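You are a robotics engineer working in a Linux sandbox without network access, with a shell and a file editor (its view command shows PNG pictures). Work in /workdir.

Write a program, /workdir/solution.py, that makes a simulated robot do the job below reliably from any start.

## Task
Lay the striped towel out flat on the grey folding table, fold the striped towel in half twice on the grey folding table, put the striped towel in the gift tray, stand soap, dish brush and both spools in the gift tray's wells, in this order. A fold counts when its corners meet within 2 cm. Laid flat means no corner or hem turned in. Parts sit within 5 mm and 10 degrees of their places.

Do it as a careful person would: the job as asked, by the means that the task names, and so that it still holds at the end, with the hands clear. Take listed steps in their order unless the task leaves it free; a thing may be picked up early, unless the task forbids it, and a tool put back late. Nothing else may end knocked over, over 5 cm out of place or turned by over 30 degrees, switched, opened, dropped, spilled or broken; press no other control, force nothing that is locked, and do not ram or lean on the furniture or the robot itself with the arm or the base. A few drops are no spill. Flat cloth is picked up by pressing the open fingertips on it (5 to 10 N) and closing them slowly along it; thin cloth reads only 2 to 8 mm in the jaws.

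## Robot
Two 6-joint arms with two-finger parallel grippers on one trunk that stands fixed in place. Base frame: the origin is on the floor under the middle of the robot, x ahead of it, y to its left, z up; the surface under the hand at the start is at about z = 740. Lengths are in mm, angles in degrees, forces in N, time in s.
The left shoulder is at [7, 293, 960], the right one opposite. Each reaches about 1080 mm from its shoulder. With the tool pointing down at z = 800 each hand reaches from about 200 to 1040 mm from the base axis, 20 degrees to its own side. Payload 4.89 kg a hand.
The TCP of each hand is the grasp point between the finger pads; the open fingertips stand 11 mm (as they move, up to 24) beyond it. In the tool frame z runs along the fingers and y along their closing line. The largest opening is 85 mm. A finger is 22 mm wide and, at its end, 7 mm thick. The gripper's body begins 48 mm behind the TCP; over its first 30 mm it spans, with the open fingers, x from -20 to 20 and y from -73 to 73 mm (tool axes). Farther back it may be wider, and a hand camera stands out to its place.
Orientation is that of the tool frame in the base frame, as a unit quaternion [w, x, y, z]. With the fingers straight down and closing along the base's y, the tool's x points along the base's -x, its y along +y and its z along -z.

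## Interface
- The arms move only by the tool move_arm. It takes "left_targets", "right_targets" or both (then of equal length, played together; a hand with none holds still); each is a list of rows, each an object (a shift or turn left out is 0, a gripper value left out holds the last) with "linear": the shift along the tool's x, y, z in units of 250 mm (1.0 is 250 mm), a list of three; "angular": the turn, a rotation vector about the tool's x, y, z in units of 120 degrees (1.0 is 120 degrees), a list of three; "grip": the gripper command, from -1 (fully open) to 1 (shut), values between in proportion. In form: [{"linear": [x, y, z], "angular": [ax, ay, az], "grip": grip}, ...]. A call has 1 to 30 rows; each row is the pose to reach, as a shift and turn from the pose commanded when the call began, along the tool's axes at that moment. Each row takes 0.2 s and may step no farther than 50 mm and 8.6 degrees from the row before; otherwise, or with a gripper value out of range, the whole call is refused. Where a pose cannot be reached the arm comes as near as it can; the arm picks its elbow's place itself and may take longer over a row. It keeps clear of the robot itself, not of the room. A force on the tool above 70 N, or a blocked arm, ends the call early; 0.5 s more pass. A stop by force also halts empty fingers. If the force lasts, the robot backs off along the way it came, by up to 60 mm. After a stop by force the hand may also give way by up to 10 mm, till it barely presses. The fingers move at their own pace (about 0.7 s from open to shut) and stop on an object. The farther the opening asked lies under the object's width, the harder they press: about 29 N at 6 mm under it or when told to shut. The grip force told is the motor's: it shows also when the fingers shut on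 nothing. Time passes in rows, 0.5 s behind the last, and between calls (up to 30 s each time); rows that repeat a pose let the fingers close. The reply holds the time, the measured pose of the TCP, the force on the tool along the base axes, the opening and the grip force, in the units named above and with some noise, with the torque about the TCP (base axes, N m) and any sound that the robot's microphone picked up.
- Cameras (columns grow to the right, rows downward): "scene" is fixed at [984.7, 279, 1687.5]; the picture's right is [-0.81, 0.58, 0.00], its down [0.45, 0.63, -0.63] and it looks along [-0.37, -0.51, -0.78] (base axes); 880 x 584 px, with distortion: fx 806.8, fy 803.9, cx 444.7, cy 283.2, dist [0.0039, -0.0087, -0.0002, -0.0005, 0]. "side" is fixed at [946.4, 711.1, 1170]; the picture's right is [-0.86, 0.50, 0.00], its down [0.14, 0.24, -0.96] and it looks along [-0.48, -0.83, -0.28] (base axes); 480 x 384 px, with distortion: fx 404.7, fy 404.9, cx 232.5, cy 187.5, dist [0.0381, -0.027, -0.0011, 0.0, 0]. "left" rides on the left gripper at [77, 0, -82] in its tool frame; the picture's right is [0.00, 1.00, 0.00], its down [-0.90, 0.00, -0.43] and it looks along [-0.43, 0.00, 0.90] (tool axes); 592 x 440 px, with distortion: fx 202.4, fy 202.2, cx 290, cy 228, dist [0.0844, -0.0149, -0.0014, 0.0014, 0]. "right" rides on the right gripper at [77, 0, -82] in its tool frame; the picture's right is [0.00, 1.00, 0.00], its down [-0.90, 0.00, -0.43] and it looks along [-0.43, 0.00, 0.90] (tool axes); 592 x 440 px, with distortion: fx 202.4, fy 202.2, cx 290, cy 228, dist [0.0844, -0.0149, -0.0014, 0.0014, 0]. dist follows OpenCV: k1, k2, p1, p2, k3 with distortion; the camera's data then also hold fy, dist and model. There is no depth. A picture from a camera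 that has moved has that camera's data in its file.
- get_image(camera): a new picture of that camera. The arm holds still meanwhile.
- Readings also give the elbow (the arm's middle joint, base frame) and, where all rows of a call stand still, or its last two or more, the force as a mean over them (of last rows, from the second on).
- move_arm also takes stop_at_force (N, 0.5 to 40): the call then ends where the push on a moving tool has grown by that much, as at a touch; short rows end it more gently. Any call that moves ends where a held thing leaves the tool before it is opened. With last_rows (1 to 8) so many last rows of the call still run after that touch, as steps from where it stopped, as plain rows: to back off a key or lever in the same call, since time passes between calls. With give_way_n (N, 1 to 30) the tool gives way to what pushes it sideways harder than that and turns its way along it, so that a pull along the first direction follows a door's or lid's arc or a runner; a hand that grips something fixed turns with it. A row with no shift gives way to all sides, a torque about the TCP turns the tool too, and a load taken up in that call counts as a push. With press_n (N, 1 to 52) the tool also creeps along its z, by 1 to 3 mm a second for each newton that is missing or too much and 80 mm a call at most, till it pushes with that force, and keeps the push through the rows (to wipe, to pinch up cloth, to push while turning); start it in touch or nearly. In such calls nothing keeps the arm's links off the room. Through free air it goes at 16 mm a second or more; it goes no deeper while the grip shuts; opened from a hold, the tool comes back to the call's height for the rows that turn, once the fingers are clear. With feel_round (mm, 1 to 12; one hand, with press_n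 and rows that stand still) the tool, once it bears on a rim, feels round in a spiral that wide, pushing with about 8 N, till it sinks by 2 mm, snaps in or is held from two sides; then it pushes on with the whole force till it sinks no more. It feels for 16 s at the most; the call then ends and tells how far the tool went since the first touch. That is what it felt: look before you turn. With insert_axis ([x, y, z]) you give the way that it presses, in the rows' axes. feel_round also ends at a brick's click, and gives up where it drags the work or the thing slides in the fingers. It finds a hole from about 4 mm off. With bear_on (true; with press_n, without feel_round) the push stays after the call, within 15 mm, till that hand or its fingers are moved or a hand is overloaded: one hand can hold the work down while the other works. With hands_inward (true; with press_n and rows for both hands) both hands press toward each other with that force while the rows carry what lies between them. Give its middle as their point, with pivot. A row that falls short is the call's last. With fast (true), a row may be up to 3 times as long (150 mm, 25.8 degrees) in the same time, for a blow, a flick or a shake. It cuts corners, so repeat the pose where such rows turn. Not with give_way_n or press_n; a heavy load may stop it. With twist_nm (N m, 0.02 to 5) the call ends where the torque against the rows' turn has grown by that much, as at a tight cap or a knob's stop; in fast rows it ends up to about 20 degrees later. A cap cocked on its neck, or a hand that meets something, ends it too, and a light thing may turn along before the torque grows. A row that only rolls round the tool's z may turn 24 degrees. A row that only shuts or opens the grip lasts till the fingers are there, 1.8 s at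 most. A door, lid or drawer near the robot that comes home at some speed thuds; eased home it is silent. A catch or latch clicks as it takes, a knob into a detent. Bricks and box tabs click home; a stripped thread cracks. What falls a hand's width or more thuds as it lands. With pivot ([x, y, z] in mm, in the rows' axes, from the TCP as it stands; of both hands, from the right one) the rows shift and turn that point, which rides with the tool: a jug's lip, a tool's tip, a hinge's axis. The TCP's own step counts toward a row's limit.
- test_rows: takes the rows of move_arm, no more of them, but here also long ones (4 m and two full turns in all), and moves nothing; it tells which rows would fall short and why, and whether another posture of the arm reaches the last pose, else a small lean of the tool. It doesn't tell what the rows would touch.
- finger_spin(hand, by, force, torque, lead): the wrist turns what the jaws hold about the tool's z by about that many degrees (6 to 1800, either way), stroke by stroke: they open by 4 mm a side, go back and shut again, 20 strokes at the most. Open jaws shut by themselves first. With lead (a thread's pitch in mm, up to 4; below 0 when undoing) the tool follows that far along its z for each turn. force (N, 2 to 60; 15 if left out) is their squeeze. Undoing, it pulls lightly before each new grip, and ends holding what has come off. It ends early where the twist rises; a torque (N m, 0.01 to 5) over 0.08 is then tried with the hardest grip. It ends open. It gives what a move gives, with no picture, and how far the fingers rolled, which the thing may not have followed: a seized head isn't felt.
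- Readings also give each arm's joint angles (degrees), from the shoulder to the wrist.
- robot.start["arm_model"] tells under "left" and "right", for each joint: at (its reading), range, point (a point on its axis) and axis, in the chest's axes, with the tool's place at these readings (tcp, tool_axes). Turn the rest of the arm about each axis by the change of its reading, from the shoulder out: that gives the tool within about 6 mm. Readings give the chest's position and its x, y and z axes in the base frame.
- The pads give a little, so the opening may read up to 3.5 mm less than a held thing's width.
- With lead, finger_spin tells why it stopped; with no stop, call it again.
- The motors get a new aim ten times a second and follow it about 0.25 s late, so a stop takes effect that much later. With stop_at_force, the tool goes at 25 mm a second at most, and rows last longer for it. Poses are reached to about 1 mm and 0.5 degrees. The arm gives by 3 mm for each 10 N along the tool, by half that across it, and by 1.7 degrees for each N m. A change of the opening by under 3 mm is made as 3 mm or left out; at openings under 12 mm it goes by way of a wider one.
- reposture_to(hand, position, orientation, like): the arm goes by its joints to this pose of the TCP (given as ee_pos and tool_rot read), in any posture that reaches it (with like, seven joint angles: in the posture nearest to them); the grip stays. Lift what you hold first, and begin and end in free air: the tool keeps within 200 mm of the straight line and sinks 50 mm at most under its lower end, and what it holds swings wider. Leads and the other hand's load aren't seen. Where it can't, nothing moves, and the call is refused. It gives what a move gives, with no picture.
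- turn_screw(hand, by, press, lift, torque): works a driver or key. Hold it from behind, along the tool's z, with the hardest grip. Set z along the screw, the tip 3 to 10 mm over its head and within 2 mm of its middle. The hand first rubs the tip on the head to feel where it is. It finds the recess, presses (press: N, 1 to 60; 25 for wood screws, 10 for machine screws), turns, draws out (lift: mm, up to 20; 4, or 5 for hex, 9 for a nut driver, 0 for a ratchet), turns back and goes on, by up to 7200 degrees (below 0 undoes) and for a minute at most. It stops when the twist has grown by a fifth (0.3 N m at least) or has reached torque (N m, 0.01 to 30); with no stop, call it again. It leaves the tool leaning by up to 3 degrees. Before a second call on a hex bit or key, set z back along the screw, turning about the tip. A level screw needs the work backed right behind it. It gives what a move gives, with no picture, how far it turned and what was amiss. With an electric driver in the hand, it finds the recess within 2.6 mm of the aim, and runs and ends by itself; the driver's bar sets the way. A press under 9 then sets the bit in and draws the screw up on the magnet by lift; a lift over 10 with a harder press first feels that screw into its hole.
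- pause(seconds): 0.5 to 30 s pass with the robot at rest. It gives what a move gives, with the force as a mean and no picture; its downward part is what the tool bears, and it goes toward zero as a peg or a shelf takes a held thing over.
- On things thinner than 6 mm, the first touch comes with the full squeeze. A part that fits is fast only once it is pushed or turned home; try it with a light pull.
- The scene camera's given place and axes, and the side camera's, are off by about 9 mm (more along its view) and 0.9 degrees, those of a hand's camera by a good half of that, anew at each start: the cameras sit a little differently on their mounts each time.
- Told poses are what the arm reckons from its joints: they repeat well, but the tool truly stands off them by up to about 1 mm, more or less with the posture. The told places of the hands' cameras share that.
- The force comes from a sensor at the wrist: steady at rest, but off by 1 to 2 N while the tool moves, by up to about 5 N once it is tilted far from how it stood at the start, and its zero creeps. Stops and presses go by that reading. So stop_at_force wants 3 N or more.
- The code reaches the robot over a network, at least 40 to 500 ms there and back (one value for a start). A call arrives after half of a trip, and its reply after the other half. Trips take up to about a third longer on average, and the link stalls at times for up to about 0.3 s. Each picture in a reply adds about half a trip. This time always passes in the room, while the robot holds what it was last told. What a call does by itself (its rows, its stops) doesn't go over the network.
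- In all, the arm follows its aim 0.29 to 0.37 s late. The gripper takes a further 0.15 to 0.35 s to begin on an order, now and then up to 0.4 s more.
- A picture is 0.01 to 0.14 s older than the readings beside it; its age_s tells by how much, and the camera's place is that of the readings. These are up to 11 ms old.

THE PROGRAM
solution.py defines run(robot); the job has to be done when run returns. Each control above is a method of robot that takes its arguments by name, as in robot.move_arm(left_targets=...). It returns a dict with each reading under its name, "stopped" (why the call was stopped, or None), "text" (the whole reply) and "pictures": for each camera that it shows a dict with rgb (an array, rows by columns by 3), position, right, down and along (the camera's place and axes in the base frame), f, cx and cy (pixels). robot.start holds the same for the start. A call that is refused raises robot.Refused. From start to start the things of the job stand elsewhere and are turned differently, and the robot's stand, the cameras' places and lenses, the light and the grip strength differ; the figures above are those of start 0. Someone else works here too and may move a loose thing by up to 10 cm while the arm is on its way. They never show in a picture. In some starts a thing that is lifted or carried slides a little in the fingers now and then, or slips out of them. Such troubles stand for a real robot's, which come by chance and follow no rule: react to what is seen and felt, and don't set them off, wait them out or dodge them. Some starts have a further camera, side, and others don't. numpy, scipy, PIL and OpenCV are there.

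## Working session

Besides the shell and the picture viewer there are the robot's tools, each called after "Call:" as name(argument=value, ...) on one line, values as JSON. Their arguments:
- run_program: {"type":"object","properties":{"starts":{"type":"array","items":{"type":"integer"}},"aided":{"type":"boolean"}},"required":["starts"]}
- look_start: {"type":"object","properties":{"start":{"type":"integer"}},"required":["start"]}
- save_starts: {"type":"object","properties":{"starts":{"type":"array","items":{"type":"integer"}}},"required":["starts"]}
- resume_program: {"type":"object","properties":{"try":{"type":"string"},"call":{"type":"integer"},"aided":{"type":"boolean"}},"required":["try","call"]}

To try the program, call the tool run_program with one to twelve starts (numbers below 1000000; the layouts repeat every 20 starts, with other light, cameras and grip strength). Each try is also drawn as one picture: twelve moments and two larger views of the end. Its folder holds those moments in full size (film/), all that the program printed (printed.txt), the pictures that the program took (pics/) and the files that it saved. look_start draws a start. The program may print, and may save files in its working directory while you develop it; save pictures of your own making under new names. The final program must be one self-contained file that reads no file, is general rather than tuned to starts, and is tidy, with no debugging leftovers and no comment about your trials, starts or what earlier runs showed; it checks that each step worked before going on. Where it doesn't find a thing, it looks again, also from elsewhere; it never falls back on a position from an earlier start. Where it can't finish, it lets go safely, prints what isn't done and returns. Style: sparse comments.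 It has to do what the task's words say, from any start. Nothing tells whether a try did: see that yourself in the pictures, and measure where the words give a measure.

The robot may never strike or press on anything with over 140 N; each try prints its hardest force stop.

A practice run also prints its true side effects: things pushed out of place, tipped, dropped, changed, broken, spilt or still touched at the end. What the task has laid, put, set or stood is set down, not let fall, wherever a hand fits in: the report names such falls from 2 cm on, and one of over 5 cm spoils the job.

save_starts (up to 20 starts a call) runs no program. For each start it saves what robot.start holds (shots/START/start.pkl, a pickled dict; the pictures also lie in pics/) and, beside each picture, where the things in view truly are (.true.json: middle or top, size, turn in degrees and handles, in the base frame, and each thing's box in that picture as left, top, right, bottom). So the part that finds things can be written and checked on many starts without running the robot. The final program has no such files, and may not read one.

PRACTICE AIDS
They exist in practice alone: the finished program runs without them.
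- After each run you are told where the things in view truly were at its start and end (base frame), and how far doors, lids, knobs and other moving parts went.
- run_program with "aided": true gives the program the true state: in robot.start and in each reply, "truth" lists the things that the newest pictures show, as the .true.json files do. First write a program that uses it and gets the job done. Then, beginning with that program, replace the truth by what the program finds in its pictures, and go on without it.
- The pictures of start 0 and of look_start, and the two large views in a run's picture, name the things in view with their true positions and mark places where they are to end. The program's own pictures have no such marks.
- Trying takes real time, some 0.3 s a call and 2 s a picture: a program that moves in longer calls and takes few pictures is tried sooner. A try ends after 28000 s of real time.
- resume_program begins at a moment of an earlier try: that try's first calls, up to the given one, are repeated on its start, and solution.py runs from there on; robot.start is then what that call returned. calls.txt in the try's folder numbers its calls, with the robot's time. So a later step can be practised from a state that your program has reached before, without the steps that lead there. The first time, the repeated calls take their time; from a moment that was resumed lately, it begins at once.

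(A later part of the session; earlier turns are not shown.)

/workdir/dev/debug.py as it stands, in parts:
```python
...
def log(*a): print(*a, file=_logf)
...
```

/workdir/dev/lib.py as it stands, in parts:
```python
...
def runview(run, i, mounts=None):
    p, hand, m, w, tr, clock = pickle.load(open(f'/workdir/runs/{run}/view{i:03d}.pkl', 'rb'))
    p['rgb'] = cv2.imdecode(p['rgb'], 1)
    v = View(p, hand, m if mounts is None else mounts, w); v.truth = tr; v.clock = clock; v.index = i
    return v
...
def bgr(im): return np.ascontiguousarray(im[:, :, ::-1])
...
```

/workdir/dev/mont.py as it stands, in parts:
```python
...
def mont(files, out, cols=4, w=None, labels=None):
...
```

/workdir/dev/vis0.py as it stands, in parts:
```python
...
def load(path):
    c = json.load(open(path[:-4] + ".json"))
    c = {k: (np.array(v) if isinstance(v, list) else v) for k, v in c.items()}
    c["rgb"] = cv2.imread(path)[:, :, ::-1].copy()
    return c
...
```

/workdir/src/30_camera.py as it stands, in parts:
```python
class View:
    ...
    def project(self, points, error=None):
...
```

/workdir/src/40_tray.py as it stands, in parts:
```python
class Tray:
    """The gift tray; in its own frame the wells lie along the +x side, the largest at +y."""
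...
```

Call:
run_program(starts=[224,225,226,227,228,229,230,231,232,233,234,235], aided=true)

```text
start 224: the program ran to its end; ended at 163 s after 110 calls; force stops 0; side effects: none; picture: runs/081_start224/film.png
truly, at the start (base frame, mm): striped towel middle [488.0, 21.0, 760.0], its own corners [[451.0, 143.0, 741.0], [535.0, 72.0, 741.0], [397.0, -31.0, 762.0], [589.0, 65.0, 741.0]], 27% lying open; grey folding table top [688.0, 103.0, 740.0], turned -90.0 degrees; gift tray top [508.0, -262.0, 745.0], turned -90.0 degrees; round soap middle [761.0, -429.0, 757.0], turned 94.0 degrees; dish brush middle [665.0, -501.0, 771.0], turned 72.0 degrees; yarn spool middle [390.0, -474.0, 765.0], turned 177.0 degrees; yarn spool middle [509.0, -494.0, 765.0], turned 98.0 degrees; gift tray middle [542.0, -262.0, 752.0], turned -90.0 degrees
truly, at the end (base frame, mm): striped towel middle [488.0, 21.0, 760.0], its own corners [[451.0, 143.0, 741.0], [535.0, 72.0, 741.0], [397.0, -31.0, 762.0], [589.0, 65.0, 741.0]], 27% lying open; grey folding table top [688.0, 103.0, 740.0], turned -90.0 degrees; gift tray top [508.0, -262.0, 745.0], turned -90.0 degrees; round soap middle [632.0, -177.0, 762.0], turned 94.0 degrees; dish brush middle [631.0, -245.0, 776.0], turned 71.0 degrees; yarn spool middle [631.0, -308.0, 770.0], turned 177.0 degrees; yarn spool middle [631.0, -359.0, 770.0], turned 98.0 degrees; gift tray middle [542.0, -262.0, 752.0], turned -90.0 degrees
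VARIANT 0
END 163 True

start 225: the program crashed; ended at 532 s after 317 calls; force stops 0; side effects: none; picture: runs/081_start225/film.png
truly, at the start (base frame, mm): striped towel middle [613.0, 53.0, 764.0], its own corners [[554.0, 149.0, 741.0], [664.0, 82.0, 741.0], [523.0, -2.0, 741.0], [615.0, 146.0, 763.0]], 19% lying open; grey folding table top [738.0, 103.0, 740.0], turned -90.0 degrees; gift tray top [558.0, -262.0, 745.0], turned -90.0 degrees; round soap middle [822.0, -436.0, 757.0], turned 140.0 degrees; dish brush middle [583.0, -441.0, 771.0], turned -10.0 degrees; yarn spool middle [517.0, -545.0, 765.0], turned -147.0 degrees; yarn spool middle [750.0, -428.0, 765.0], turned -102.0 degrees; gift tray middle [592.0, -262.0, 752.0], turned -90.0 degrees
truly, at the end (base frame, mm): striped towel middle [613.0, 53.0, 764.0], its own corners [[554.0, 149.0, 741.0], [664.0, 82.0, 741.0], [523.0, -2.0, 741.0], [615.0, 146.0, 763.0]], 19% lying open; grey folding table top [738.0, 103.0, 740.0], turned -90.0 degrees; gift tray top [558.0, -262.0, 745.0], turned -90.0 degrees; round soap middle [682.0, -176.0, 762.0], turned 139.0 degrees; dish brush middle [682.0, -245.0, 776.0], turned -9.0 degrees; yarn spool middle [683.0, -360.0, 770.0], turned -116.0 degrees; yarn spool middle [750.0, -428.0, 756.0], turned -180.0 degrees; gift tray middle [592.0, -262.0, 752.0], turned -90.0 degrees
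VARIANT 1
dropped spool
Setback: not all parts could be stood in their wells.
Traceback (most recent call last):
  File "solution.py", line 1698, in <genexpr>
    ok = any(succeeds(job, w.fill, a) for a in range(3))
             ~~~~~~~~^^^^^^^^^^^^^^^^
  File "solution.py", line 1545, in succeeds
    step(attempt)
    ~~~~^^^^^^^^^
  File "solution.py", line 1528, in fill
    loose = self.survey(count)
  File "solution.py", line 1694, in survey
    if rig.state["clock"] > 520: raise StopIteration
                                 ^^^^^^^^^^^^^^^^^^^
StopIteration

The above exception was the direct cause of the following exception:

Traceback (most recent call last):
  File "solution.py", line 1698, in run
    ok = any(succeeds(job, w.fill, a) for a in range(3))
RuntimeError: generator raised StopIteration

start 226: the program ran to its end; ended at 195 s after 119 calls; force stops 0; side effects: none; picture: runs/081_start226/film.png
truly, at the start (base frame, mm): striped towel middle [473.0, 77.0, 766.0], its own corners [[435.0, 194.0, 741.0], [527.0, 121.0, 741.0], [378.0, -21.0, 753.0], [488.0, 140.0, 786.0]], 21% lying open; grey folding table top [688.0, 103.0, 740.0], turned -90.0 degrees; gift tray top [508.0, -262.0, 745.0], turned -90.0 degrees; round soap middle [685.0, -524.0, 757.0], turned 175.0 degrees; dish brush middle [557.0, -495.0, 771.0], turned 165.0 degrees; yarn spool middle [425.0, -516.0, 765.0], turned 87.0 degrees; yarn spool middle [372.0, -435.0, 765.0], turned -117.0 degrees; gift tray middle [542.0, -262.0, 752.0], turned -90.0 degrees
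truly, at the end (base frame, mm): striped towel middle [473.0, 77.0, 766.0], its own corners [[435.0, 194.0, 741.0], [527.0, 121.0, 741.0], [378.0, -21.0, 753.0], [488.0, 140.0, 786.0]], 21% lying open; grey folding table top [688.0, 103.0, 740.0], turned -90.0 degrees; gift tray top [508.0, -262.0, 745.0], turned -90.0 degrees; round soap middle [632.0, -177.0, 762.0], turned -159.0 degrees; dish brush middle [630.0, -246.0, 776.0], turned 164.0 degrees; yarn spool middle [631.0, -359.0, 770.0], turned 87.0 degrees; yarn spool middle [632.0, -305.0, 770.0], turned -117.0 degrees; gift tray middle [542.0, -262.0, 752.0], turned -90.0 degrees
VARIANT 0
END 195 True

start 227: the program crashed; ended at 528 s after 336 calls; force stops 0; side effects: none; picture: runs/081_start227/film.png
truly, at the start (base frame, mm): striped towel middle [447.0, 17.0, 761.0], its own corners [[352.0, 93.0, 741.0], [469.0, 75.0, 741.0], [401.0, -38.0, 755.0], [473.0, 103.0, 742.0]], 24% lying open; grey folding table top [638.0, 53.0, 740.0], turned -90.0 degrees; gift tray top [458.0, -312.0, 745.0], turned -90.0 degrees; round soap middle [598.0, -587.0, 757.0], turned -42.0 degrees; dish brush middle [496.0, -564.0, 771.0], turned 122.0 degrees; yarn spool middle [387.0, -500.0, 765.0], turned -5.0 degrees; yarn spool middle [768.0, -408.0, 765.0], turned 103.0 degrees; gift tray middle [492.0, -312.0, 752.0], turned -90.0 degrees
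truly, at the end (base frame, mm): striped towel middle [447.0, 17.0, 761.0], its own corners [[352.0, 93.0, 741.0], [469.0, 75.0, 741.0], [401.0, -38.0, 755.0], [473.0, 103.0, 742.0]], 24% lying open; grey folding table top [638.0, 53.0, 740.0], turned -90.0 degrees; gift tray top [458.0, -312.0, 745.0], turned -90.0 degrees; round soap middle [581.0, -454.0, 768.0], turned -38.0 degrees; dish brush middle [496.0, -564.0, 771.0], turned 122.0 degrees; yarn spool middle [387.0, -500.0, 765.0], turned -5.0 degrees; yarn spool middle [768.0, -408.0, 765.0], turned 103.0 degrees; gift tray middle [492.0, -312.0, 752.0], turned -90.0 degrees; folded baby jumper middle [473.0, 605.0, 802.0], turned -90.0 degrees
VARIANT 2
Setback: not all parts could be stood in their wells.
Setback: not all parts could be stood in their wells.
Traceback (most recent call last):
  File "solution.py", line 1698, in <genexpr>
    ok = any(succeeds(job, w.fill, a) for a in range(3))
             ~~~~~~~~^^^^^^^^^^^^^^^^
  File "solution.py", line 1545, in succeeds
    step(attempt)
    ~~~~^^^^^^^^^
  File "solution.py", line 1528, in fill
    loose = self.survey(count)
  File "solution.py", line 1694, in survey
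    if rig.state["clock"] > 520: raise StopIteration
                                 ^^^^^^^^^^^^^^^^^^^
StopIteration

The above exception was the direct cause of the following exception:

Traceback (most recent call last):
  File "solution.py", line 1698, in run
    ok = any(succeeds(job, w.fill, a) for a in range(3))
RuntimeError: generator raised StopIteration

start 228: the program ran to its end; ended at 270 s after 145 calls; force stops 0; side effects: none; picture: runs/081_start228/film.png
truly, at the start (base frame, mm): striped towel middle [596.0, 103.0, 760.0], its own corners [[502.0, 185.0, 741.0], [617.0, 165.0, 741.0], [560.0, 25.0, 741.0], [629.0, 169.0, 742.0]], 25% lying open; grey folding table top [738.0, 103.0, 740.0], turned -90.0 degrees; gift tray top [558.0, -262.0, 745.0], turned -90.0 degrees; round soap middle [700.0, -461.0, 757.0], turned 89.0 degrees; dish brush middle [625.0, -488.0, 771.0], turned 24.0 degrees; yarn spool middle [537.0, -507.0, 765.0], turned 150.0 degrees; yarn spool middle [459.0, -421.0, 765.0], turned 4.0 degrees; gift tray middle [592.0, -262.0, 752.0], turned -90.0 degrees
truly, at the end (base frame, mm): striped towel middle [596.0, 103.0, 760.0], its own corners [[502.0, 185.0, 741.0], [617.0, 165.0, 741.0], [560.0, 25.0, 741.0], [629.0, 169.0, 742.0]], 25% lying open; grey folding table top [738.0, 103.0, 740.0], turned -90.0 degrees; gift tray top [558.0, -262.0, 745.0], turned -90.0 degrees; round soap middle [681.0, -177.0, 762.0], turned 87.0 degrees; dish brush middle [681.0, -246.0, 776.0], turned 24.0 degrees; yarn spool middle [680.0, -308.0, 770.0], turned 145.0 degrees; yarn spool middle [680.0, -358.0, 770.0], turned 4.0 degrees; gift tray middle [592.0, -262.0, 752.0], turned -90.0 degrees
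VARIANT 3
dropped soap
no tilt
dropped spool
END 270 True

start 229: the program crashed; ended at 522 s after 401 calls; force stops 0; side effects: none; picture: runs/081_start229/film.png
truly, at the start (base frame, mm): striped towel middle [579.0, -20.0, 762.0], its own corners [[502.0, 84.0, 741.0], [603.0, 45.0, 741.0], [506.0, -117.0, 747.0], [662.0, 24.0, 741.0]], 23% lying open; grey folding table top [738.0, 103.0, 740.0], turned -90.0 degrees; gift tray top [558.0, -262.0, 745.0], turned -90.0 degrees; round soap middle [860.0, -472.0, 757.0], turned 157.0 degrees; dish brush middle [774.0, -472.0, 771.0], turned 66.0 degrees; yarn spool middle [621.0, -457.0, 765.0], turned -164.0 degrees; yarn spool middle [426.0, -507.0, 765.0], turned -87.0 degrees; gift tray middle [592.0, -262.0, 752.0], turned -90.0 degrees
truly, at the end (base frame, mm): striped towel middle [579.0, -20.0, 762.0], its own corners [[502.0, 84.0, 741.0], [603.0, 45.0, 741.0], [506.0, -117.0, 747.0], [662.0, 24.0, 741.0]], 23% lying open; grey folding table top [738.0, 103.0, 740.0], turned -90.0 degrees; gift tray top [558.0, -262.0, 745.0], turned -90.0 degrees; round soap middle [681.0, -175.0, 762.0], turned 154.0 degrees; dish brush middle [681.0, -245.0, 776.0], turned 62.0 degrees; yarn spool middle [622.0, -455.0, 756.0], turned -174.0 degrees; yarn spool middle [681.0, -358.0, 770.0], turned -88.0 degrees; gift tray middle [592.0, -262.0, 752.0], turned -90.0 degrees; folded baby jumper middle [578.0, 655.0, 752.0], turned -91.0 degrees
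VARIANT 3
dropped soap
dropped spool
Setback: not all parts could be stood in their wells.
Setback: not all parts could be stood in their wells.
Traceback (most recent call last):
  File "solution.py", line 1698, in <genexpr>
    ok = any(succeeds(job, w.fill, a) for a in range(3))
             ~~~~~~~~^^^^^^^^^^^^^^^^
  File "solution.py", line 1545, in succeeds
    step(attempt)
    ~~~~^^^^^^^^^
  File "solution.py", line 1528, in fill
    loose = self.survey(count)
  File "solution.py", line 1694, in survey
    if rig.state["clock"] > 520: raise StopIteration
                                 ^^^^^^^^^^^^^^^^^^^
StopIteration

The above exception was the direct cause of the following exception:

Traceback (most recent call last):
  File "solution.py", line 1698, in run
    ok = any(succeeds(job, w.fill, a) for a in range(3))
RuntimeError: generator raised StopIteration

start 230: the program crashed; ended at 526 s after 298 calls; force stops 0; side effects: none; picture: runs/081_start230/film.png
truly, at the start (base frame, mm): striped towel middle [679.0, 23.0, 763.0], its own corners [[588.0, 102.0, 741.0], [705.0, 79.0, 741.0], [634.0, -40.0, 750.0], [679.0, 105.0, 749.0]], 24% lying open; grey folding table top [788.0, 103.0, 740.0], turned -90.0 degrees; gift tray top [608.0, -262.0, 745.0], turned -90.0 degrees; round soap middle [721.0, -455.0, 757.0], turned -1.0 degrees; dish brush middle [634.0, -451.0, 771.0], turned 141.0 degrees; yarn spool middle [475.0, -424.0, 765.0], turned 78.0 degrees; yarn spool middle [817.0, -415.0, 765.0], turned 93.0 degrees; gift tray middle [642.0, -262.0, 752.0], turned -90.0 degrees
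truly, at the end (base frame, mm): striped towel middle [679.0, 23.0, 763.0], its own corners [[588.0, 102.0, 741.0], [705.0, 79.0, 741.0], [634.0, -40.0, 750.0], [679.0, 105.0, 749.0]], 24% lying open; grey folding table top [788.0, 103.0, 740.0], turned -90.0 degrees; gift tray top [608.0, -262.0, 745.0], turned -90.0 degrees; round soap middle [732.0, -176.0, 762.0], turned -1.0 degrees; dish brush middle [731.0, -246.0, 776.0], turned 140.0 degrees; yarn spool middle [732.0, -359.0, 770.0], turned 78.0 degrees; yarn spool middle [820.0, -413.0, 756.0], turned 174.0 degrees; gift tray middle [642.0, -262.0, 752.0], turned -90.0 degrees
VARIANT 3
dropped soap
dropped spool
Setback: not all parts could be stood in their wells.
Traceback (most recent call last):
  File "solution.py", line 1698, in <genexpr>
    ok = any(succeeds(job, w.fill, a) for a in range(3))
             ~~~~~~~~^^^^^^^^^^^^^^^^
  File "solution.py", line 1545, in succeeds
    step(attempt)
    ~~~~^^^^^^^^^
  File "solution.py", line 1528, in fill
    loose = self.survey(count)
  File "solution.py", line 1694, in survey
    if rig.state["clock"] > 520: raise StopIteration
                                 ^^^^^^^^^^^^^^^^^^^
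StopIteration

The above exception was the direct cause of the following exception:

Traceback (most recent call last):
  File "solution.py", line 1698, in run
    ok = any(succeeds(job, w.fill, a) for a in range(3))
RuntimeError: generator raised StopIteration

start 231: the program crashed; ended at 523 s after 389 calls; force stops 0; side effects: none; picture: runs/081_start231/film.png
truly, at the start (base frame, mm): striped towel middle [518.0, 6.0, 762.0], its own corners [[488.0, 132.0, 741.0], [568.0, 45.0, 741.0], [446.0, -28.0, 750.0], [547.0, 80.0, 774.0]], 25% lying open; grey folding table top [688.0, 103.0, 740.0], turned -90.0 degrees; gift tray top [508.0, -262.0, 745.0], turned -90.0 degrees; round soap middle [736.0, -474.0, 757.0], turned -164.0 degrees; dish brush middle [517.0, -532.0, 771.0], turned -169.0 degrees; yarn spool middle [383.0, -456.0, 765.0], turned 178.0 degrees; yarn spool middle [502.0, -453.0, 765.0], turned -135.0 degrees; gift tray middle [542.0, -262.0, 752.0], turned -90.0 degrees
truly, at the end (base frame, mm): striped towel middle [518.0, 6.0, 762.0], its own corners [[488.0, 132.0, 741.0], [568.0, 45.0, 741.0], [446.0, -28.0, 750.0], [547.0, 80.0, 774.0]], 25% lying open; grey folding table top [688.0, 103.0, 740.0], turned -90.0 degrees; gift tray top [508.0, -262.0, 745.0], turned -90.0 degrees; round soap middle [631.0, -176.0, 762.0], turned -163.0 degrees; dish brush middle [631.0, -246.0, 776.0], turned -169.0 degrees; yarn spool middle [379.0, -457.0, 756.0], turned -174.0 degrees; yarn spool middle [632.0, -360.0, 770.0], turned -90.0 degrees; gift tray middle [542.0, -262.0, 752.0], turned -90.0 degrees
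VARIANT 1
dropped spool
Setback: not all parts could be stood in their wells.
Setback: not all parts could be stood in their wells.
Traceback (most recent call last):
  File "solution.py", line 1698, in <genexpr>
    ok = any(succeeds(job, w.fill, a) for a in range(3))
             ~~~~~~~~^^^^^^^^^^^^^^^^
  File "solution.py", line 1545, in succeeds
    step(attempt)
    ~~~~^^^^^^^^^
  File "solution.py", line 1528, in fill
    loose = self.survey(count)
  File "solution.py", line 1694, in survey
    if rig.state["clock"] > 520: raise StopIteration
                                 ^^^^^^^^^^^^^^^^^^^
StopIteration

The above exception was the direct cause of the following exception:

Traceback (most recent call last):
  File "solution.py", line 1698, in run
    ok = any(succeeds(job, w.fill, a) for a in range(3))
RuntimeError: generator raised StopIteration

start 232: the program crashed; ended at 529 s after 356 calls; force stops 0; side effects: none; picture: runs/081_start232/film.png
truly, at the start (base frame, mm): striped towel middle [501.0, -56.0, 761.0], its own corners [[408.0, 29.0, 741.0], [539.0, 2.0, 741.0], [439.0, -143.0, 742.0], [522.0, 18.0, 744.0]], 22% lying open; grey folding table top [738.0, 53.0, 740.0], turned -90.0 degrees; gift tray top [558.0, -312.0, 745.0], turned -90.0 degrees; round soap middle [745.0, -512.0, 757.0], turned -103.0 degrees; dish brush middle [447.0, -489.0, 771.0], turned 93.0 degrees; yarn spool middle [525.0, -550.0, 765.0], turned -8.0 degrees; yarn spool middle [859.0, -541.0, 765.0], turned -146.0 degrees; gift tray middle [592.0, -312.0, 752.0], turned -90.0 degrees
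truly, at the end (base frame, mm): striped towel middle [501.0, -56.0, 761.0], its own corners [[408.0, 29.0, 741.0], [539.0, 2.0, 741.0], [439.0, -143.0, 742.0], [522.0, 18.0, 744.0]], 22% lying open; grey folding table top [738.0, 53.0, 740.0], turned -90.0 degrees; gift tray top [558.0, -312.0, 745.0], turned -90.0 degrees; round soap middle [745.0, -512.0, 757.0], turned -103.0 degrees; dish brush middle [447.0, -489.0, 771.0], turned 93.0 degrees; yarn spool middle [525.0, -550.0, 765.0], turned -8.0 degrees; yarn spool middle [859.0, -541.0, 765.0], turned -146.0 degrees; gift tray middle [592.0, -312.0, 752.0], turned -90.0 degrees
VARIANT 2
Setback: not all parts could be stood in their wells.
Setback: not all parts could be stood in their wells.
Traceback (most recent call last):
  File "solution.py", line 1698, in <genexpr>
    ok = any(succeeds(job, w.fill, a) for a in range(3))
             ~~~~~~~~^^^^^^^^^^^^^^^^
  File "solution.py", line 1545, in succeeds
    step(attempt)
    ~~~~^^^^^^^^^
  File "solution.py", line 1528, in fill
    loose = self.survey(count)
  File "solution.py", line 1694, in survey
    if rig.state["clock"] > 520: raise StopIteration
                                 ^^^^^^^^^^^^^^^^^^^
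StopIteration

The above exception was the direct cause of the following exception:

Traceback (most recent call last):
  File "solution.py", line 1698, in run
    ok = any(succeeds(job, w.fill, a) for a in range(3))
RuntimeError: generator raised StopIteration

start 233: the program crashed; ended at 532 s after 332 calls; force stops 0; side effects: none; picture: runs/081_start233/film.png
truly, at the start (base frame, mm): striped towel middle [611.0, -18.0, 767.0], its own corners [[547.0, 82.0, 741.0], [664.0, 14.0, 741.0], [549.0, -84.0, 741.0], [647.0, 41.0, 747.0]], 18% lying open; grey folding table top [738.0, 3.0, 740.0], turned -90.0 degrees; gift tray top [558.0, -362.0, 745.0], turned -90.0 degrees; round soap middle [837.0, -449.0, 757.0], turned -93.0 degrees; dish brush middle [895.0, -533.0, 771.0], turned 164.0 degrees; yarn spool middle [729.0, -585.0, 765.0], turned -127.0 degrees; yarn spool middle [602.0, -597.0, 765.0], turned 14.0 degrees; gift tray middle [592.0, -362.0, 752.0], turned -90.0 degrees
truly, at the end (base frame, mm): striped towel middle [611.0, -18.0, 767.0], its own corners [[547.0, 82.0, 741.0], [664.0, 14.0, 741.0], [549.0, -84.0, 741.0], [647.0, 41.0, 747.0]], 18% lying open; grey folding table top [738.0, 3.0, 740.0], turned -90.0 degrees; gift tray top [558.0, -362.0, 745.0], turned -90.0 degrees; round soap middle [681.0, -275.0, 762.0], turned -92.0 degrees; dish brush middle [886.0, -527.0, 762.0], turned 176.0 degrees; yarn spool middle [729.0, -585.0, 765.0], turned -127.0 degrees; yarn spool middle [602.0, -597.0, 765.0], turned 14.0 degrees; gift tray middle [592.0, -362.0, 752.0], turned -90.0 degrees; folded baby jumper middle [573.0, 555.0, 802.0], turned -90.0 degrees
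VARIANT 2
dropped dish brush
Setback: not all parts could be stood in their wells.
Setback: not all parts could be stood in their wells.
Traceback (most recent call last):
  File "solution.py", line 1698, in <genexpr>
    ok = any(succeeds(job, w.fill, a) for a in range(3))
             ~~~~~~~~^^^^^^^^^^^^^^^^
  File "solution.py", line 1545, in succeeds
    step(attempt)
    ~~~~^^^^^^^^^
  File "solution.py", line 1528, in fill
    loose = self.survey(count)
  File "solution.py", line 1694, in survey
    if rig.state["clock"] > 520: raise StopIteration
                                 ^^^^^^^^^^^^^^^^^^^
StopIteration

The above exception was the direct cause of the following exception:

Traceback (most recent call last):
  File "solution.py", line 1698, in run
    ok = any(succeeds(job, w.fill, a) for a in range(3))
RuntimeError: generator raised StopIteration

start 234: the program ran to its end; ended at 165 s after 110 calls; force stops 0; side effects: none; picture: runs/081_start234/film.png
truly, at the start (base frame, mm): striped towel middle [521.0, 50.0, 761.0], its own corners [[480.0, 169.0, 741.0], [570.0, 93.0, 741.0], [422.0, -39.0, 757.0], [588.0, 82.0, 741.0]], 24% lying open; grey folding table top [638.0, 103.0, 740.0], turned -90.0 degrees; gift tray top [458.0, -262.0, 745.0], turned -90.0 degrees; round soap middle [609.0, -467.0, 757.0], turned 44.0 degrees; dish brush middle [699.0, -271.0, 771.0], turned 170.0 degrees; yarn spool middle [524.0, -466.0, 765.0], turned -144.0 degrees; yarn spool middle [444.0, -507.0, 765.0], turned 44.0 degrees; gift tray middle [492.0, -262.0, 752.0], turned -90.0 degrees
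truly, at the end (base frame, mm): striped towel middle [521.0, 50.0, 761.0], its own corners [[480.0, 169.0, 741.0], [570.0, 93.0, 741.0], [422.0, -39.0, 757.0], [588.0, 82.0, 741.0]], 24% lying open; grey folding table top [638.0, 103.0, 740.0], turned -90.0 degrees; gift tray top [458.0, -262.0, 745.0], turned -90.0 degrees; round soap middle [580.0, -175.0, 762.0], turned 44.0 degrees; dish brush middle [580.0, -246.0, 776.0], turned 170.0 degrees; yarn spool middle [580.0, -360.0, 770.0], turned -146.0 degrees; yarn spool middle [579.0, -306.0, 770.0], turned 45.0 degrees; gift tray middle [492.0, -262.0, 752.0], turned -90.0 degrees; folded baby jumper middle [474.0, 655.0, 802.0], turned -90.0 degrees; folded baby jumper middle [474.0, 651.0, 777.0], turned -89.0 degrees; folded baby jumper middle [478.0, 655.0, 752.0], turned -91.0 degrees
VARIANT 0
END 165 True

start 235: the program crashed; ended at 530 s after 336 calls; force stops 0; side effects: none; picture: runs/081_start235/film.png
truly, at the start (base frame, mm): striped towel middle [533.0, 42.0, 762.0], its own corners [[499.0, 159.0, 741.0], [579.0, 83.0, 741.0], [474.0, 18.0, 754.0], [602.0, 44.0, 741.0]], 22% lying open; grey folding table top [688.0, 103.0, 740.0], turned -90.0 degrees; gift tray top [508.0, -262.0, 745.0], turned -90.0 degrees; round soap middle [512.0, -527.0, 757.0], turned 50.0 degrees; dish brush middle [812.0, -272.0, 771.0], turned 70.0 degrees; yarn spool middle [606.0, -437.0, 765.0], turned 139.0 degrees; yarn spool middle [778.0, -389.0, 765.0], turned -159.0 degrees; gift tray middle [542.0, -262.0, 752.0], turned -90.0 degrees
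truly, at the end (base frame, mm): striped towel middle [533.0, 42.0, 762.0], its own corners [[499.0, 159.0, 741.0], [579.0, 83.0, 741.0], [474.0, 18.0, 754.0], [602.0, 44.0, 741.0]], 22% lying open; grey folding table top [688.0, 103.0, 740.0], turned -90.0 degrees; gift tray top [508.0, -262.0, 745.0], turned -90.0 degrees; round soap middle [632.0, -175.0, 762.0], turned 51.0 degrees; dish brush middle [632.0, -244.0, 776.0], turned 71.0 degrees; yarn spool middle [607.0, -435.0, 756.0], turned 177.0 degrees; yarn spool middle [631.0, -358.0, 770.0], turned -164.0 degrees; gift tray middle [542.0, -262.0, 752.0], turned -90.0 degrees
VARIANT 1
dropped spool
Setback: not all parts could be stood in their wells.
Setback: not all parts could be stood in their wells.
Traceback (most recent call last):
  File "solution.py", line 1698, in <genexpr>
    ok = any(succeeds(job, w.fill, a) for a in range(3))
             ~~~~~~~~^^^^^^^^^^^^^^^^
  File "solution.py", line 1545, in succeeds
    step(attempt)
    ~~~~^^^^^^^^^
  File "solution.py", line 1528, in fill
    loose = self.survey(count)
  File "solution.py", line 1694, in survey
    if rig.state["clock"] > 520: raise StopIteration
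                                 ^^^^^^^^^^^^^^^^^^^
StopIteration

The above exception was the direct cause of the following exception:

Traceback (most recent call last):
  File "solution.py", line 1698, in run
    ok = any(succeeds(job, w.fill, a) for a in range(3))
RuntimeError: generator raised StopIteration
```

```bash
cd /workdir; for s in 227 232; do echo == $s; grep -a "NOTE" runs/081_start$s/log.txt | grep -v " tray " | cut -c1-230 | head -14; done; for s in 225 229 230 231 233 235; do echo == $s; grep -a "NOTE\|dropped" runs/081_start$s/log.txt | grep -v " tray " | grep -a -A7 "dropped [sd][pi]" | cut -c1-210 | head -8; done
```

```text
== 227
NOTE 49 survey [False, False, False, False] [('soap', [599.0, -587.0, 757.0], 0.87), ('dish brush', [497.0, -563.0, 772.0], 0.85), ('spool', [769.0, -408.0, 765.0], 0.91), ('spool', [388.0, -500.0, 765.0], 0.84)] 
NOTE 54 close [-1.4  9.3  0. ] -0.71 y-90 l30 true-est [-6.6 22.1  0. ] tilt 0
NOTE 67 survey [False, False, False, False] [('soap', [583.0, -522.0, 757.0], 0.92), ('dish brush', [497.0, -566.0, 772.0], 0.89), ('spool', [768.0, -409.0, 765.0], 0.91), ('spool', [387.0, -499.0, 765.0], 0.95)] 
NOTE 71 close [-1.4 -0.6  0. ] 0.82 y-90 l10 true-est [0.1 0.7 0. ] tilt 0
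NOTE 78 gripped 52.4 true-est [-0.9  0.7  0. ] tilt 0
NOTE 98 survey [False, False, False, False] [('dish brush', [499.0, -564.0, 772.0], 0.79), ('spool', [768.0, -409.0, 765.0], 0.95), ('spool', [387.0, -501.0, 765.0], 0.9)] 
NOTE 112 survey [False, False, False, False] [('dish brush', [496.0, -565.0, 772.0], 0.89), ('spool', [768.0, -409.0, 765.0], 0.91), ('spool', [387.0, -499.0, 765.0], 0.94)] 
NOTE 124 survey [False, False, False, False] [('dish brush', [497.0, -565.0, 772.0], 0.87), ('spool', [768.0, -409.0, 765.0], 0.94), ('spool', [388.0, -501.0, 765.0], 0.89)] 
NOTE 136 survey [False, False, False, False] [('dish brush', [496.0, -566.0, 772.0], 0.88), ('spool', [768.0, -409.0, 765.0], 0.91), ('spool', [389.0, -501.0, 765.0], 0.88)] 
NOTE 149 survey [False, False, False, False] [('dish brush', [496.0, -563.0, 772.0], 0.83), ('spool', [769.0, -408.0, 765.0], 0.91), ('spool', [388.0, -500.0, 765.0], 0.86)] 
NOTE 160 survey [False, False, False, False] [('dish brush', [496.0, -566.0, 772.0], 0.87), ('spool', [768.0, -409.0, 765.0], 0.9), ('spool', [387.0, -499.0, 765.0], 0.95)] 
NOTE 171 survey [False, False, False, False] [('dish brush', [497.0, -566.0, 772.0], 0.87), ('spool', [768.0, -409.0, 765.0], 0.95), ('spool', [388.0, -501.0, 765.0], 0.9)] 
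NOTE 182 survey [False, False, False, False] [('dish brush', [497.0, -565.0, 772.0], 0.88), ('spool', [768.0, -409.0, 765.0], 0.91), ('spool', [387.0, -499.0, 765.0], 0.93)] 
NOTE 193 survey [False, False, False, False] [('dish brush', [497.0, -565.0, 772.0], 0.87), ('spool', [768.0, -409.0, 765.0], 0.94), ('spool', [388.0, -501.0, 765.0], 0.88)] 
== 232
NOTE 38 survey [False, False, False, False] [('soap', [745.0, -513.0, 757.0], 0.94), ('dish brush', [446.0, -490.0, 772.0], 0.89)] 
NOTE 45 close [-0.7  0.9  0. ] 0.31 y-90 l10 true-est [1.2 0.  0. ] tilt 0
NOTE 54 survey [False, False, False, False] [('spool', [524.0, -550.0, 765.0], 0.85)] 
NOTE 67 survey [False, False, False, False] [('soap', [744.0, -513.0, 757.0], 0.89), ('dish brush', [445.0, -490.0, 772.0], 0.85), ('spool', [524.0, -549.0, 765.0], 0.77)] 
NOTE 71 close [0.1 0.9 0. ] 0.32 y-90 l10 true-est [1.  0.4 0. ] tilt 0
NOTE 82 survey [False, False, False, False] [('spool', [524.0, -549.0, 765.0], 0.87), ('spool', [858.0, -541.0, 765.0], 0.74)] 
NOTE 94 survey [False, False, False, False] [('soap', [744.0, -513.0, 757.0], 0.91), ('dish brush', [445.0, -490.0, 772.0], 0.83), ('spool', [858.0, -541.0, 765.0], 0.83), ('spool', [524.0, -549.0, 765.0], 0.75)] 
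NOTE 99 close [-0.2  1.   0. ] 0.33 y-90 l10 true-est [0.9 0.2 0. ] tilt 0
NOTE 109 survey [False, False, False, False] [('dish brush', [445.0, -489.0, 772.0], 0.88), ('spool', [524.0, -550.0, 765.0], 0.89), ('spool', [858.0, -541.0, 765.0], 0.72)] 
NOTE 120 survey [False, False, False, False] [('soap', [745.0, -513.0, 757.0], 0.9), ('dish brush', [446.0, -489.0, 772.0], 0.89)] 
NOTE 127 close [-0.9  0.6  0. ] 0.31 y-90 l10 true-est [1.2 0.2 0. ] tilt 0
NOTE 136 survey [False, False, False, False] [('spool', [524.0, -550.0, 765.0], 0.86)] 
NOTE 149 survey [False, False, False, False] [('soap', [744.0, -513.0, 757.0], 0.89), ('dish brush', [445.0, -490.0, 772.0], 0.85), ('spool', [857.0, -541.0, 765.0], 0.68), ('spool', [524.0, -550.0, 765.0], 0.78)] 
NOTE 152 close [-0.2  1.4  0. ] 0.43 y-90 l20 true-est [1.1 0.1 0. ] tilt 0
== 225
dropped spool
NOTE 150 survey [True, True, False, False] [('spool', [518.0, -543.0, 765.0], 0.87)] 
NOTE 156 close [-0.3  0.3  0. ] 0.81 y-90 l30 true-est [-1.1 -1.9  0. ] tilt 0
NOTE 163 gripped 31.1 true-est [-0.1 -1.9  0. ] tilt 0
NOTE 168 hover [ 0.5 -1.1  0.1] 0.71 true-est [ 0.6 -2.   0.1] tilt 0
NOTE 172 down [-0.6  0.  13.8] 
NOTE 176 felt [-0.5  0.4 -0.4] d in row 3 (right hand): it sank and bears again, or is held from two sides; the commanded pose is now the measured one 
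NOTE 192 survey [True, True, False, True] [] 
== 229
dropped spool
NOTE 229 survey [True, True, False, False] [('spool', [426.0, -506.0, 765.0], 0.92)] 
NOTE 235 close [-0.6 -0.2  0. ] 0.90 y-90 l20 true-est [ 0.8 -0.6  0. ] tilt 0
NOTE 241 gripped 32.0 true-est [ 0.8 -0.6  0. ] tilt 0
NOTE 246 hover [-0.6 -0.2  0.1] 0.83 true-est [-0.2 -0.1 -0.8] tilt 1
NOTE 250 down [0.5 0.8 0.8] 
NOTE 262 survey [True, True, False, True] [] 
NOTE 272 survey [True, True, False, True] [] 
== 230
dropped spool
NOTE 190 survey [True, True, False, False] [('spool', [475.0, -424.0, 765.0], 0.93)] 
NOTE 195 close [-0.6 -0.2  0. ] 0.94 y-90 l0 true-est [0.1 0.1 0. ] tilt 0
NOTE 203 gripped 31.2 true-est [ 1.1 -0.9  0. ] tilt 0
NOTE 210 hover [ 0.6 -1.  -0.1] 0.79 true-est [ 1.2 -0.4  0.1] tilt 0
NOTE 216 down [ 0.4 -0.4 -0. ] 
NOTE 232 survey [True, True, False, True] [('spool', [819.0, -414.0, 756.0], 0.78)] 
NOTE 245 survey [True, True, False, True] [] 
== 231
dropped spool
NOTE 158 survey [True, True, False, False] [('spool', [561.0, -530.0, 765.0], 0.91)] 
NOTE 164 close [0.1 1.3 0. ] 0.82 y-90 l30 true-est [-0.3 -2.3  0. ] tilt 0
NOTE 170 gripped 31.5 true-est [ 0.7 -3.3  0. ] tilt 1
NOTE 174 hover [ 0.6 -0.3  0.1] 0.75 true-est [ 1.1 -2.6  0.7] tilt 0
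NOTE 178 down [-0.1  0.1 13.8] 
NOTE 181 felt [-1.2  0.  -0.2] d in row 3 (right hand): it sank and bears again, or is held from two sides; the commanded pose is now the measured one 
NOTE 196 survey [True, True, False, True] [('spool', [378.0, -457.0, 756.0], 0.73)] 
== 233
dropped dish brush
NOTE 105 survey [True, False, False, False] [('dish brush', [884.0, -527.0, 762.0], 0.95), ('spool', [601.0, -596.0, 765.0], 0.94), ('spool', [728.0, -585.0, 765.0], 0.93)] 
NOTE 117 survey [True, False, False, False] [('dish brush', [884.0, -527.0, 762.0], 0.93), ('spool', [601.0, -597.0, 765.0], 0.96), ('spool', [728.0, -584.0, 765.0], 0.92)] 
NOTE 128 survey [True, False, False, False] [('dish brush', [884.0, -527.0, 762.0], 0.95), ('spool', [601.0, -596.0, 765.0], 0.94), ('spool', [729.0, -585.0, 765.0], 0.92)] 
NOTE 140 survey [True, False, False, False] [('dish brush', [884.0, -527.0, 762.0], 0.94), ('spool', [729.0, -585.0, 765.0], 0.92), ('spool', [601.0, -596.0, 765.0], 0.92)] 
NOTE 152 survey [True, False, False, False] [('dish brush', [884.0, -527.0, 762.0], 0.95), ('spool', [728.0, -585.0, 765.0], 0.93), ('spool', [601.0, -596.0, 765.0], 0.94)] 
NOTE 164 survey [True, False, False, False] [('dish brush', [884.0, -527.0, 762.0], 0.93), ('spool', [601.0, -596.0, 765.0], 0.91), ('spool', [728.0, -584.0, 765.0], 0.93)] 
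NOTE 176 survey [True, False, False, False] [('dish brush', [884.0, -527.0, 762.0], 0.96), ('spool', [601.0, -596.0, 765.0], 0.94), ('spool', [728.0, -584.0, 765.0], 0.93)] 
== 235
dropped spool
NOTE 168 survey [True, True, False, False] [('spool', [732.0, -340.0, 765.0], 0.95), ('spool', [608.0, -437.0, 756.0], 0.86)] 
NOTE 172 close [-0.6  0.7  0. ] 0.94 y-90 l0 true-est [-0.5  0.2  0. ] tilt 0
NOTE 180 gripped 31.6 true-est [0.5 0.2 1. ] tilt 0
NOTE 184 hover [-0.4 -0.1 -0.2] 0.80 true-est [-0.3  0.   0.8] tilt 1
NOTE 189 down [-0.3 -0.3 -0.3] 
NOTE 205 survey [True, True, False, True] [('spool', [608.0, -437.0, 756.0], 0.84)] 
NOTE 216 survey [True, True, False, True] [('spool', [608.0, -437.0, 756.0], 0.8)] 
```

```bash
cd /workdir; grep -a -A14 "NOTE 78 gripped" runs/081_start227/log.txt | cut -c1-200; grep -a -B3 "NOTE 45 close" runs/081_start232/log.txt | cut -c1-200; cat dev/lib.py dev/fake.py dev/mont.py dev/lv.py | head -120
```

```text
NOTE 78 gripped 52.4 true-est [-0.9  0.7  0. ] tilt 0
  [80.0|2.3s] {'pace': 12} None r p[ 582.5 -520.9  813.2] y-90 l[ 0. 10.] f[-0.8  0.1 -0.3] w52.4
  [82.1|2.9s] {'pace': 20, 'hold': 1} stopped in row 7 (right hand): the held thing left the tool; the commanded pose is now the measured one r p[ 581.7 -391.7  812.6] y-90 l[-0. 10.] f[-0.7  0.1  1.1
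  [83.7|1.2s] {} None r p[ 581.7 -391.5  812.6] y-90 l[-0. 10.] f[-0.4 -0.2  1.2] w63.2
  [85.8|2.0s] {'pace': 15} None r p[ 582.  -391.5  892.1] y-90 l[-0. 10.] f[-0.7 -0.3  0.2] w63.2
  [88.8|2.1s] {} None r p[ 819.2 -384.2  985.6] y-50 l[0. 0.] f[-0.5  0.4 -0.2] w85.3
  look right 19 w85
  [91.3|1.9s] {} None r p[ 680.7 -471.9  983.4] y-50 l[ 0. 12.] f[-0.9  0.5  0.9] w85.3
  look right 20 w85
  [94.5|2.5s] {} None r p[ 542.  -363.7  984.1] y-50 l[0. 0.] f[-0.7  0.   0.9] w85.3
  look right 21 w85
  [98.0|2.5s] {} None l p[ 399.9  419.6 1019.3] y0 l[0. 0.] f[ 0.3 -0.2  0.2] w85.3 r p[ 400.8 -513.9  983.7] y-50 l[0. 0.] f[-0.9 -0.2  0.6] w85.3
  look right 22 w85
NOTE 98 tray [ 0.2 -0.1  0.2] 0.86 
NOTE 98 survey [False, False, False, False] [('dish brush', [499.0, -564.0, 772.0], 0.79), ('spool', [768.0, -409.0, 765.0], 0.95), ('spool', [387.0, -501.0, 765.0], 0.9)] 
NOTE 38 survey [False, False, False, False] [('soap', [745.0, -513.0, 757.0], 0.94), ('dish brush', [446.0, -490.0, 772.0], 0.89)] 
  [44.7|4.3s] {} None r p[ 745.6 -497.6  852.8] y-90 l[ 0. 10.] f[ 0.  -0.1  0.6] w69.1
  look right 13 w69
NOTE 45 close [-0.7  0.9  0. ] 0.31 y-90 l10 true-est [1.2 0.  0. ] tilt 0
import json, glob, sys, time, os, pickle
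for _f in sorted(glob.glob('/workdir/src/*.py')): exec(compile(open(_f).read(), _f, 'exec'))
np.set_printoptions(suppress=True, precision=1, linewidth=200)
sys.path.insert(0, '/workdir/dev')
from mont import mont
def loadpic(path):
    c = json.load(open(path[:-4] + ".json"))
    c["rgb"] = cv2.imread(path)[:, :, ::-1].copy()
    return c
def loadview(path, mounts, opening=85.0):
    return View(loadpic(path), 'left' if 'left' in os.path.basename(path) else 'right', mounts, opening)
import functools
@functools.cache
def truth(n):
    return json.load(open(f'/workdir/shots/{n%20}/pics/000_scene.true.json'))['things']
def thing(n, name, key):
    return [np.array(t[key]) for t in truth(n) if t['name'] == name and key in t]
def runview(run, i, mounts=None):
    p, hand, m, w, tr, clock = pickle.load(open(f'/workdir/runs/{run}/view{i:03d}.pkl', 'rb'))
    p['rgb'] = cv2.imdecode(p['rgb'], 1)
    v = View(p, hand, m if mounts is None else mounts, w); v.truth = tr; v.clock = clock; v.index = i
    return v
def runviews(run, mounts=None):
    return [runview(run, i, mounts) for i in range(len(glob.glob(f'/workdir/runs/{run}/view*.pkl')))]
def bgr(im): return np.ascontiguousarray(im[:, :, ::-1])
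def px(g, xy): return tuple(np.round(g.cell(xy))[::-1].astype(int).tolist())
def drawcloth(v,c,C=None,corners=None,minscore=0.6):
    g=c.grid; vs=v if isinstance(v,list) else [v]
    im=np.zeros((*g.shape,3),np.uint8); best=np.zeros(g.shape); P=g.points(742)
    for v in vs:
        t,s=v.sample(v.rgb,P); near=s/np.linalg.norm(P-v.pose()[0],axis=2); im[near>best]=t[near>best]; best=np.maximum(best,near)
    im=bgr(im)
    cs,_=cv2.findContours(np.uint8(c.mask),cv2.RETR_LIST,cv2.CHAIN_APPROX_NONE); cv2.drawContours(im,cs,-1,(0,255,0),1)
    if C is not None:
        for k,p in enumerate(C): cv2.circle(im,px(g,p),4,(0,0,255),1); cv2.putText(im,str(k),tuple(np.add(px(g,p),(5,-3)).tolist()),0,0.35,(0,0,255))
    for k in corners or []:
        if k.score>minscore:
            col=(255,0,255) if k.hem else (0,140,255)
            cv2.line(im,px(g,k.xy),px(g,k.at(34,0)),col,2); cv2.line(im,px(g,k.xy),px(g,k.at(0,54)),col,1)
            cv2.putText(im,'%.0f'%(k.score*100),px(g,k.at(-22,-22)),0,0.45,(0,0,0),1,cv2.LINE_AA)
    return im
# kinematic stand-in for dry runs
class Fake:
    class Refused(Exception): pass
    def __init__(s, n):
        s.start = pickle.load(open(f'/workdir/shots/{n}/start.pkl', 'rb')); s.s = dict(s.start); s.arms = {h: Arm(s.start, h) for h in HANDS}
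    def move_arm(s, **kw):
        st = dict(s.s); st['stopped'] = None
        for h in HANDS:
            rows = kw.get(h + '_targets')
            if not rows: continue
            assert len(rows) <= 30
            p0 = np.array(st[h + '_ee_pos']); R0 = Rotation.from_quat(np.roll(st[h + '_tool_rot'], -1)).as_matrix()
            q = np.array(st[h + '_joint angles'])[Arm.JOINTS]; lp, lR = p0, R0
            for r in rows:
                p = p0 + R0 @ np.array(r['linear']) * 250; R = R0 @ Rotation.from_rotvec(np.radians(r['angular']) * 120).as_matrix()
                assert length(p - lp) <= 50 and np.degrees(Rotation.from_matrix(lR.T @ R).magnitude()) <= 8.6, (p - lp, np.degrees(Rotation.from_matrix(lR.T @ R).magnitude()))
                lp, lR = p, R
                lean = -unit(R[:2, 2]) * np.degrees(np.arccos(np.clip(-R[2, 2], -1, 1)))
                yaw = bearing((turn((lean[1], -lean[0], 0), length(lean)) @ R)[:, 1]) - 90
                q2 = s.arms[h].solve(pose(p, yaw, lean), q)
                if q2 is None: print('fake: unreachable', h, p, yaw, lean)
                else: q = q2
            st[h + '_ee_pos'] = p; st[h + '_tool_rot'] = np.roll(Rotation.from_matrix(R).as_quat(), 1); st[h + '_joint angles'] = np.insert(q, 2, 0)
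            st[h + '_gripper_width'] = max((1 - rows[-1]['grip']) * 42.5, 2.5)
        st['clock'] = st['clock'] + 0.2 * len(rows or kw['left_targets']) + 0.7
        s.s = st
        return st
    def get_image(s, camera): return s.start
import sys, cv2, numpy as np
def mont(files, out, cols=4, w=None, labels=None):
    ims=[cv2.imread(f) if isinstance(f,str) else f for f in files]
    if w is None: w=ims[0].shape[1]
    ims=[cv2.resize(i,(w,int(i.shape[0]*w/i.shape[1])),interpolation=cv2.INTER_AREA) for i in ims]
    h=max(i.shape[0] for i in ims)
    rows=(len(ims)+cols-1)//cols
    M=np.zeros((rows*h,cols*w,3),np.uint8)
    for k,i in enumerate(ims):
        i=i.copy()
        lab=labels[k] if labels else (files[k].split('/')[-1][:-4] if isinstance(files[k],str) else str(k))
        cv2.putText(i,lab,(4,16),0,0.5,(0,0,255),1,cv2.LINE_AA)
        M[k//cols*h:k//cols*h+i.shape[0],k%cols*w:(k%cols+1)*w]=i
    cv2.imwrite(out,M)
if __name__=='__main__':
    mont(sys.argv[4:],sys.argv[1],int(sys.argv[2]),int(sys.argv[3]))
exec(open('/workdir/dev/lib.py').read())
# usage: cols scale run:i,j,k ...   (negative = from the end)
cols,sc=int(sys.argv[1]),float(sys.argv[2]); ims=[]
for a in sys.argv[3:]:
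    run,idx=a.split(':'); n=len(glob.glob(f'/workdir/runs/{run}/view*.pkl'))
    for i in idx.split(','):
        v=runview(run,int(i)%n); im=bgr(v.rgb)
        for o in v.truth or []:
            if o['name']=='striped towel':
                for k,p in enumerate(v.project(np.array(o['own_corners']))):
                    if np.abs(p).max()<2000: cv2.circle(im,tuple(np.int32(p).tolist()),2,(0,0,255),-1)
        im=cv2.resize(im[20:300,130:460],None,fx=sc,fy=sc,interpolation=cv2.INTER_CUBIC); cv2.putText(im,'%s:%d'%(run[9:],v.index),(4,16),0,0.5,(0,255,255),1); ims.append(im)
while len(ims)%cols: ims.append(0*ims[0])
cv2.imwrite('/tmp/a.png',np.vstack([np.hstack(ims[i:i+cols]) for i in range(0,len(ims),cols)]))
```

View /workdir/runs/081_start232/film.png

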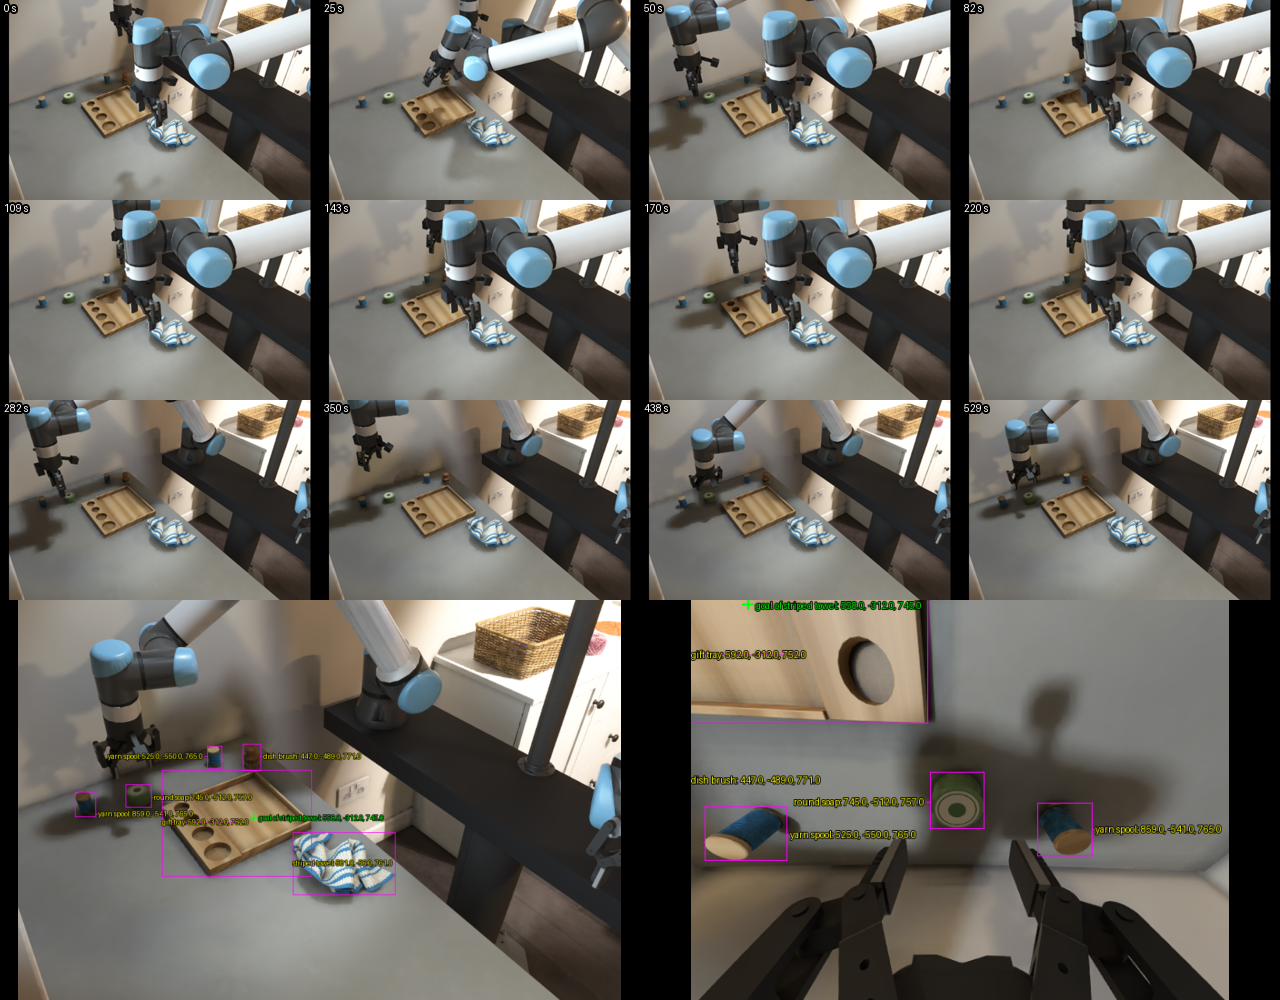

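```bash
cd /workdir; cat > dev/w1.py <<'E'
exec(open('/workdir/dev/lib.py').read())
NAMES = {'soap': 'round soap', 'dish brush': 'dish brush', 'spool': 'yarn spool'}
def surveys(run):
    out, cur = [], []
    for l in open(f'/workdir/runs/{run}/log.txt', errors='ignore'):
        if l.startswith('  look'): cur.append(int(l.split()[2]))
        if l.startswith('NOTE') and ' survey ' in l: out.append(cur[-4:]); cur = []
    return out
def closes(run):
    out, cur = [], None
    for l in open(f'/workdir/runs/{run}/log.txt', errors='ignore'):
        if l.startswith('  look'): cur = int(l.split()[2])
        if l.startswith('NOTE') and ' close ' in l: out.append(cur)
    return out
def trayof(run): return Tray(*pickle.load(open(f'/workdir/runs/{run}/job.pkl', 'rb'))[0])
E
cat > /tmp/a.py <<'E'
exec(open('/workdir/dev/w1.py').read())
ims=[]
for run,k,name in (('081_start227',4,'round soap'),('081_start225',6,'yarn spool'),('081_start229',8,'yarn spool'),('081_start233',3,'dish brush')):
    vs=[runview(run,i) for i in surveys(run)[k]]
    T=[o for v in vs for o in v.truth if o['name']==name and o.get('tilt',0)>5]
    print(run,T[0])
    for v in vs:
        uv=v.project(np.array(T[0]['centre']))
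        im=cv2.getRectSubPix(bgr(v.rgb),(90,70),tuple(np.clip(uv,0,600).tolist())); ims.append(cv2.resize(im,None,fx=3.5,fy=3.5,interpolation=cv2.INTER_CUBIC))
mont(ims,'/tmp/a.png',4)
E
python3 /tmp/a.py
```

```text
081_start227 {'name': 'round soap', 'centre': [581.0, -454.0, 768.0], 'size': [53.0, 53.0, 34.0], 'yaw': -38.0, 'tilt': 38, 'foot_top_z': [732.0, 804.0]}
081_start225 {'name': 'yarn spool', 'centre': [750.0, -428.0, 756.0], 'size': [32.0, 32.0, 50.0], 'yaw': -180.0, 'tilt': 90, 'foot_top_z': [737.0, 775.0]}Traceback (most recent call last):
  File "/tmp/a.py", line 6, in <module>
    print(run,T[0])
              ~^^^
IndexError: list index out of range
```

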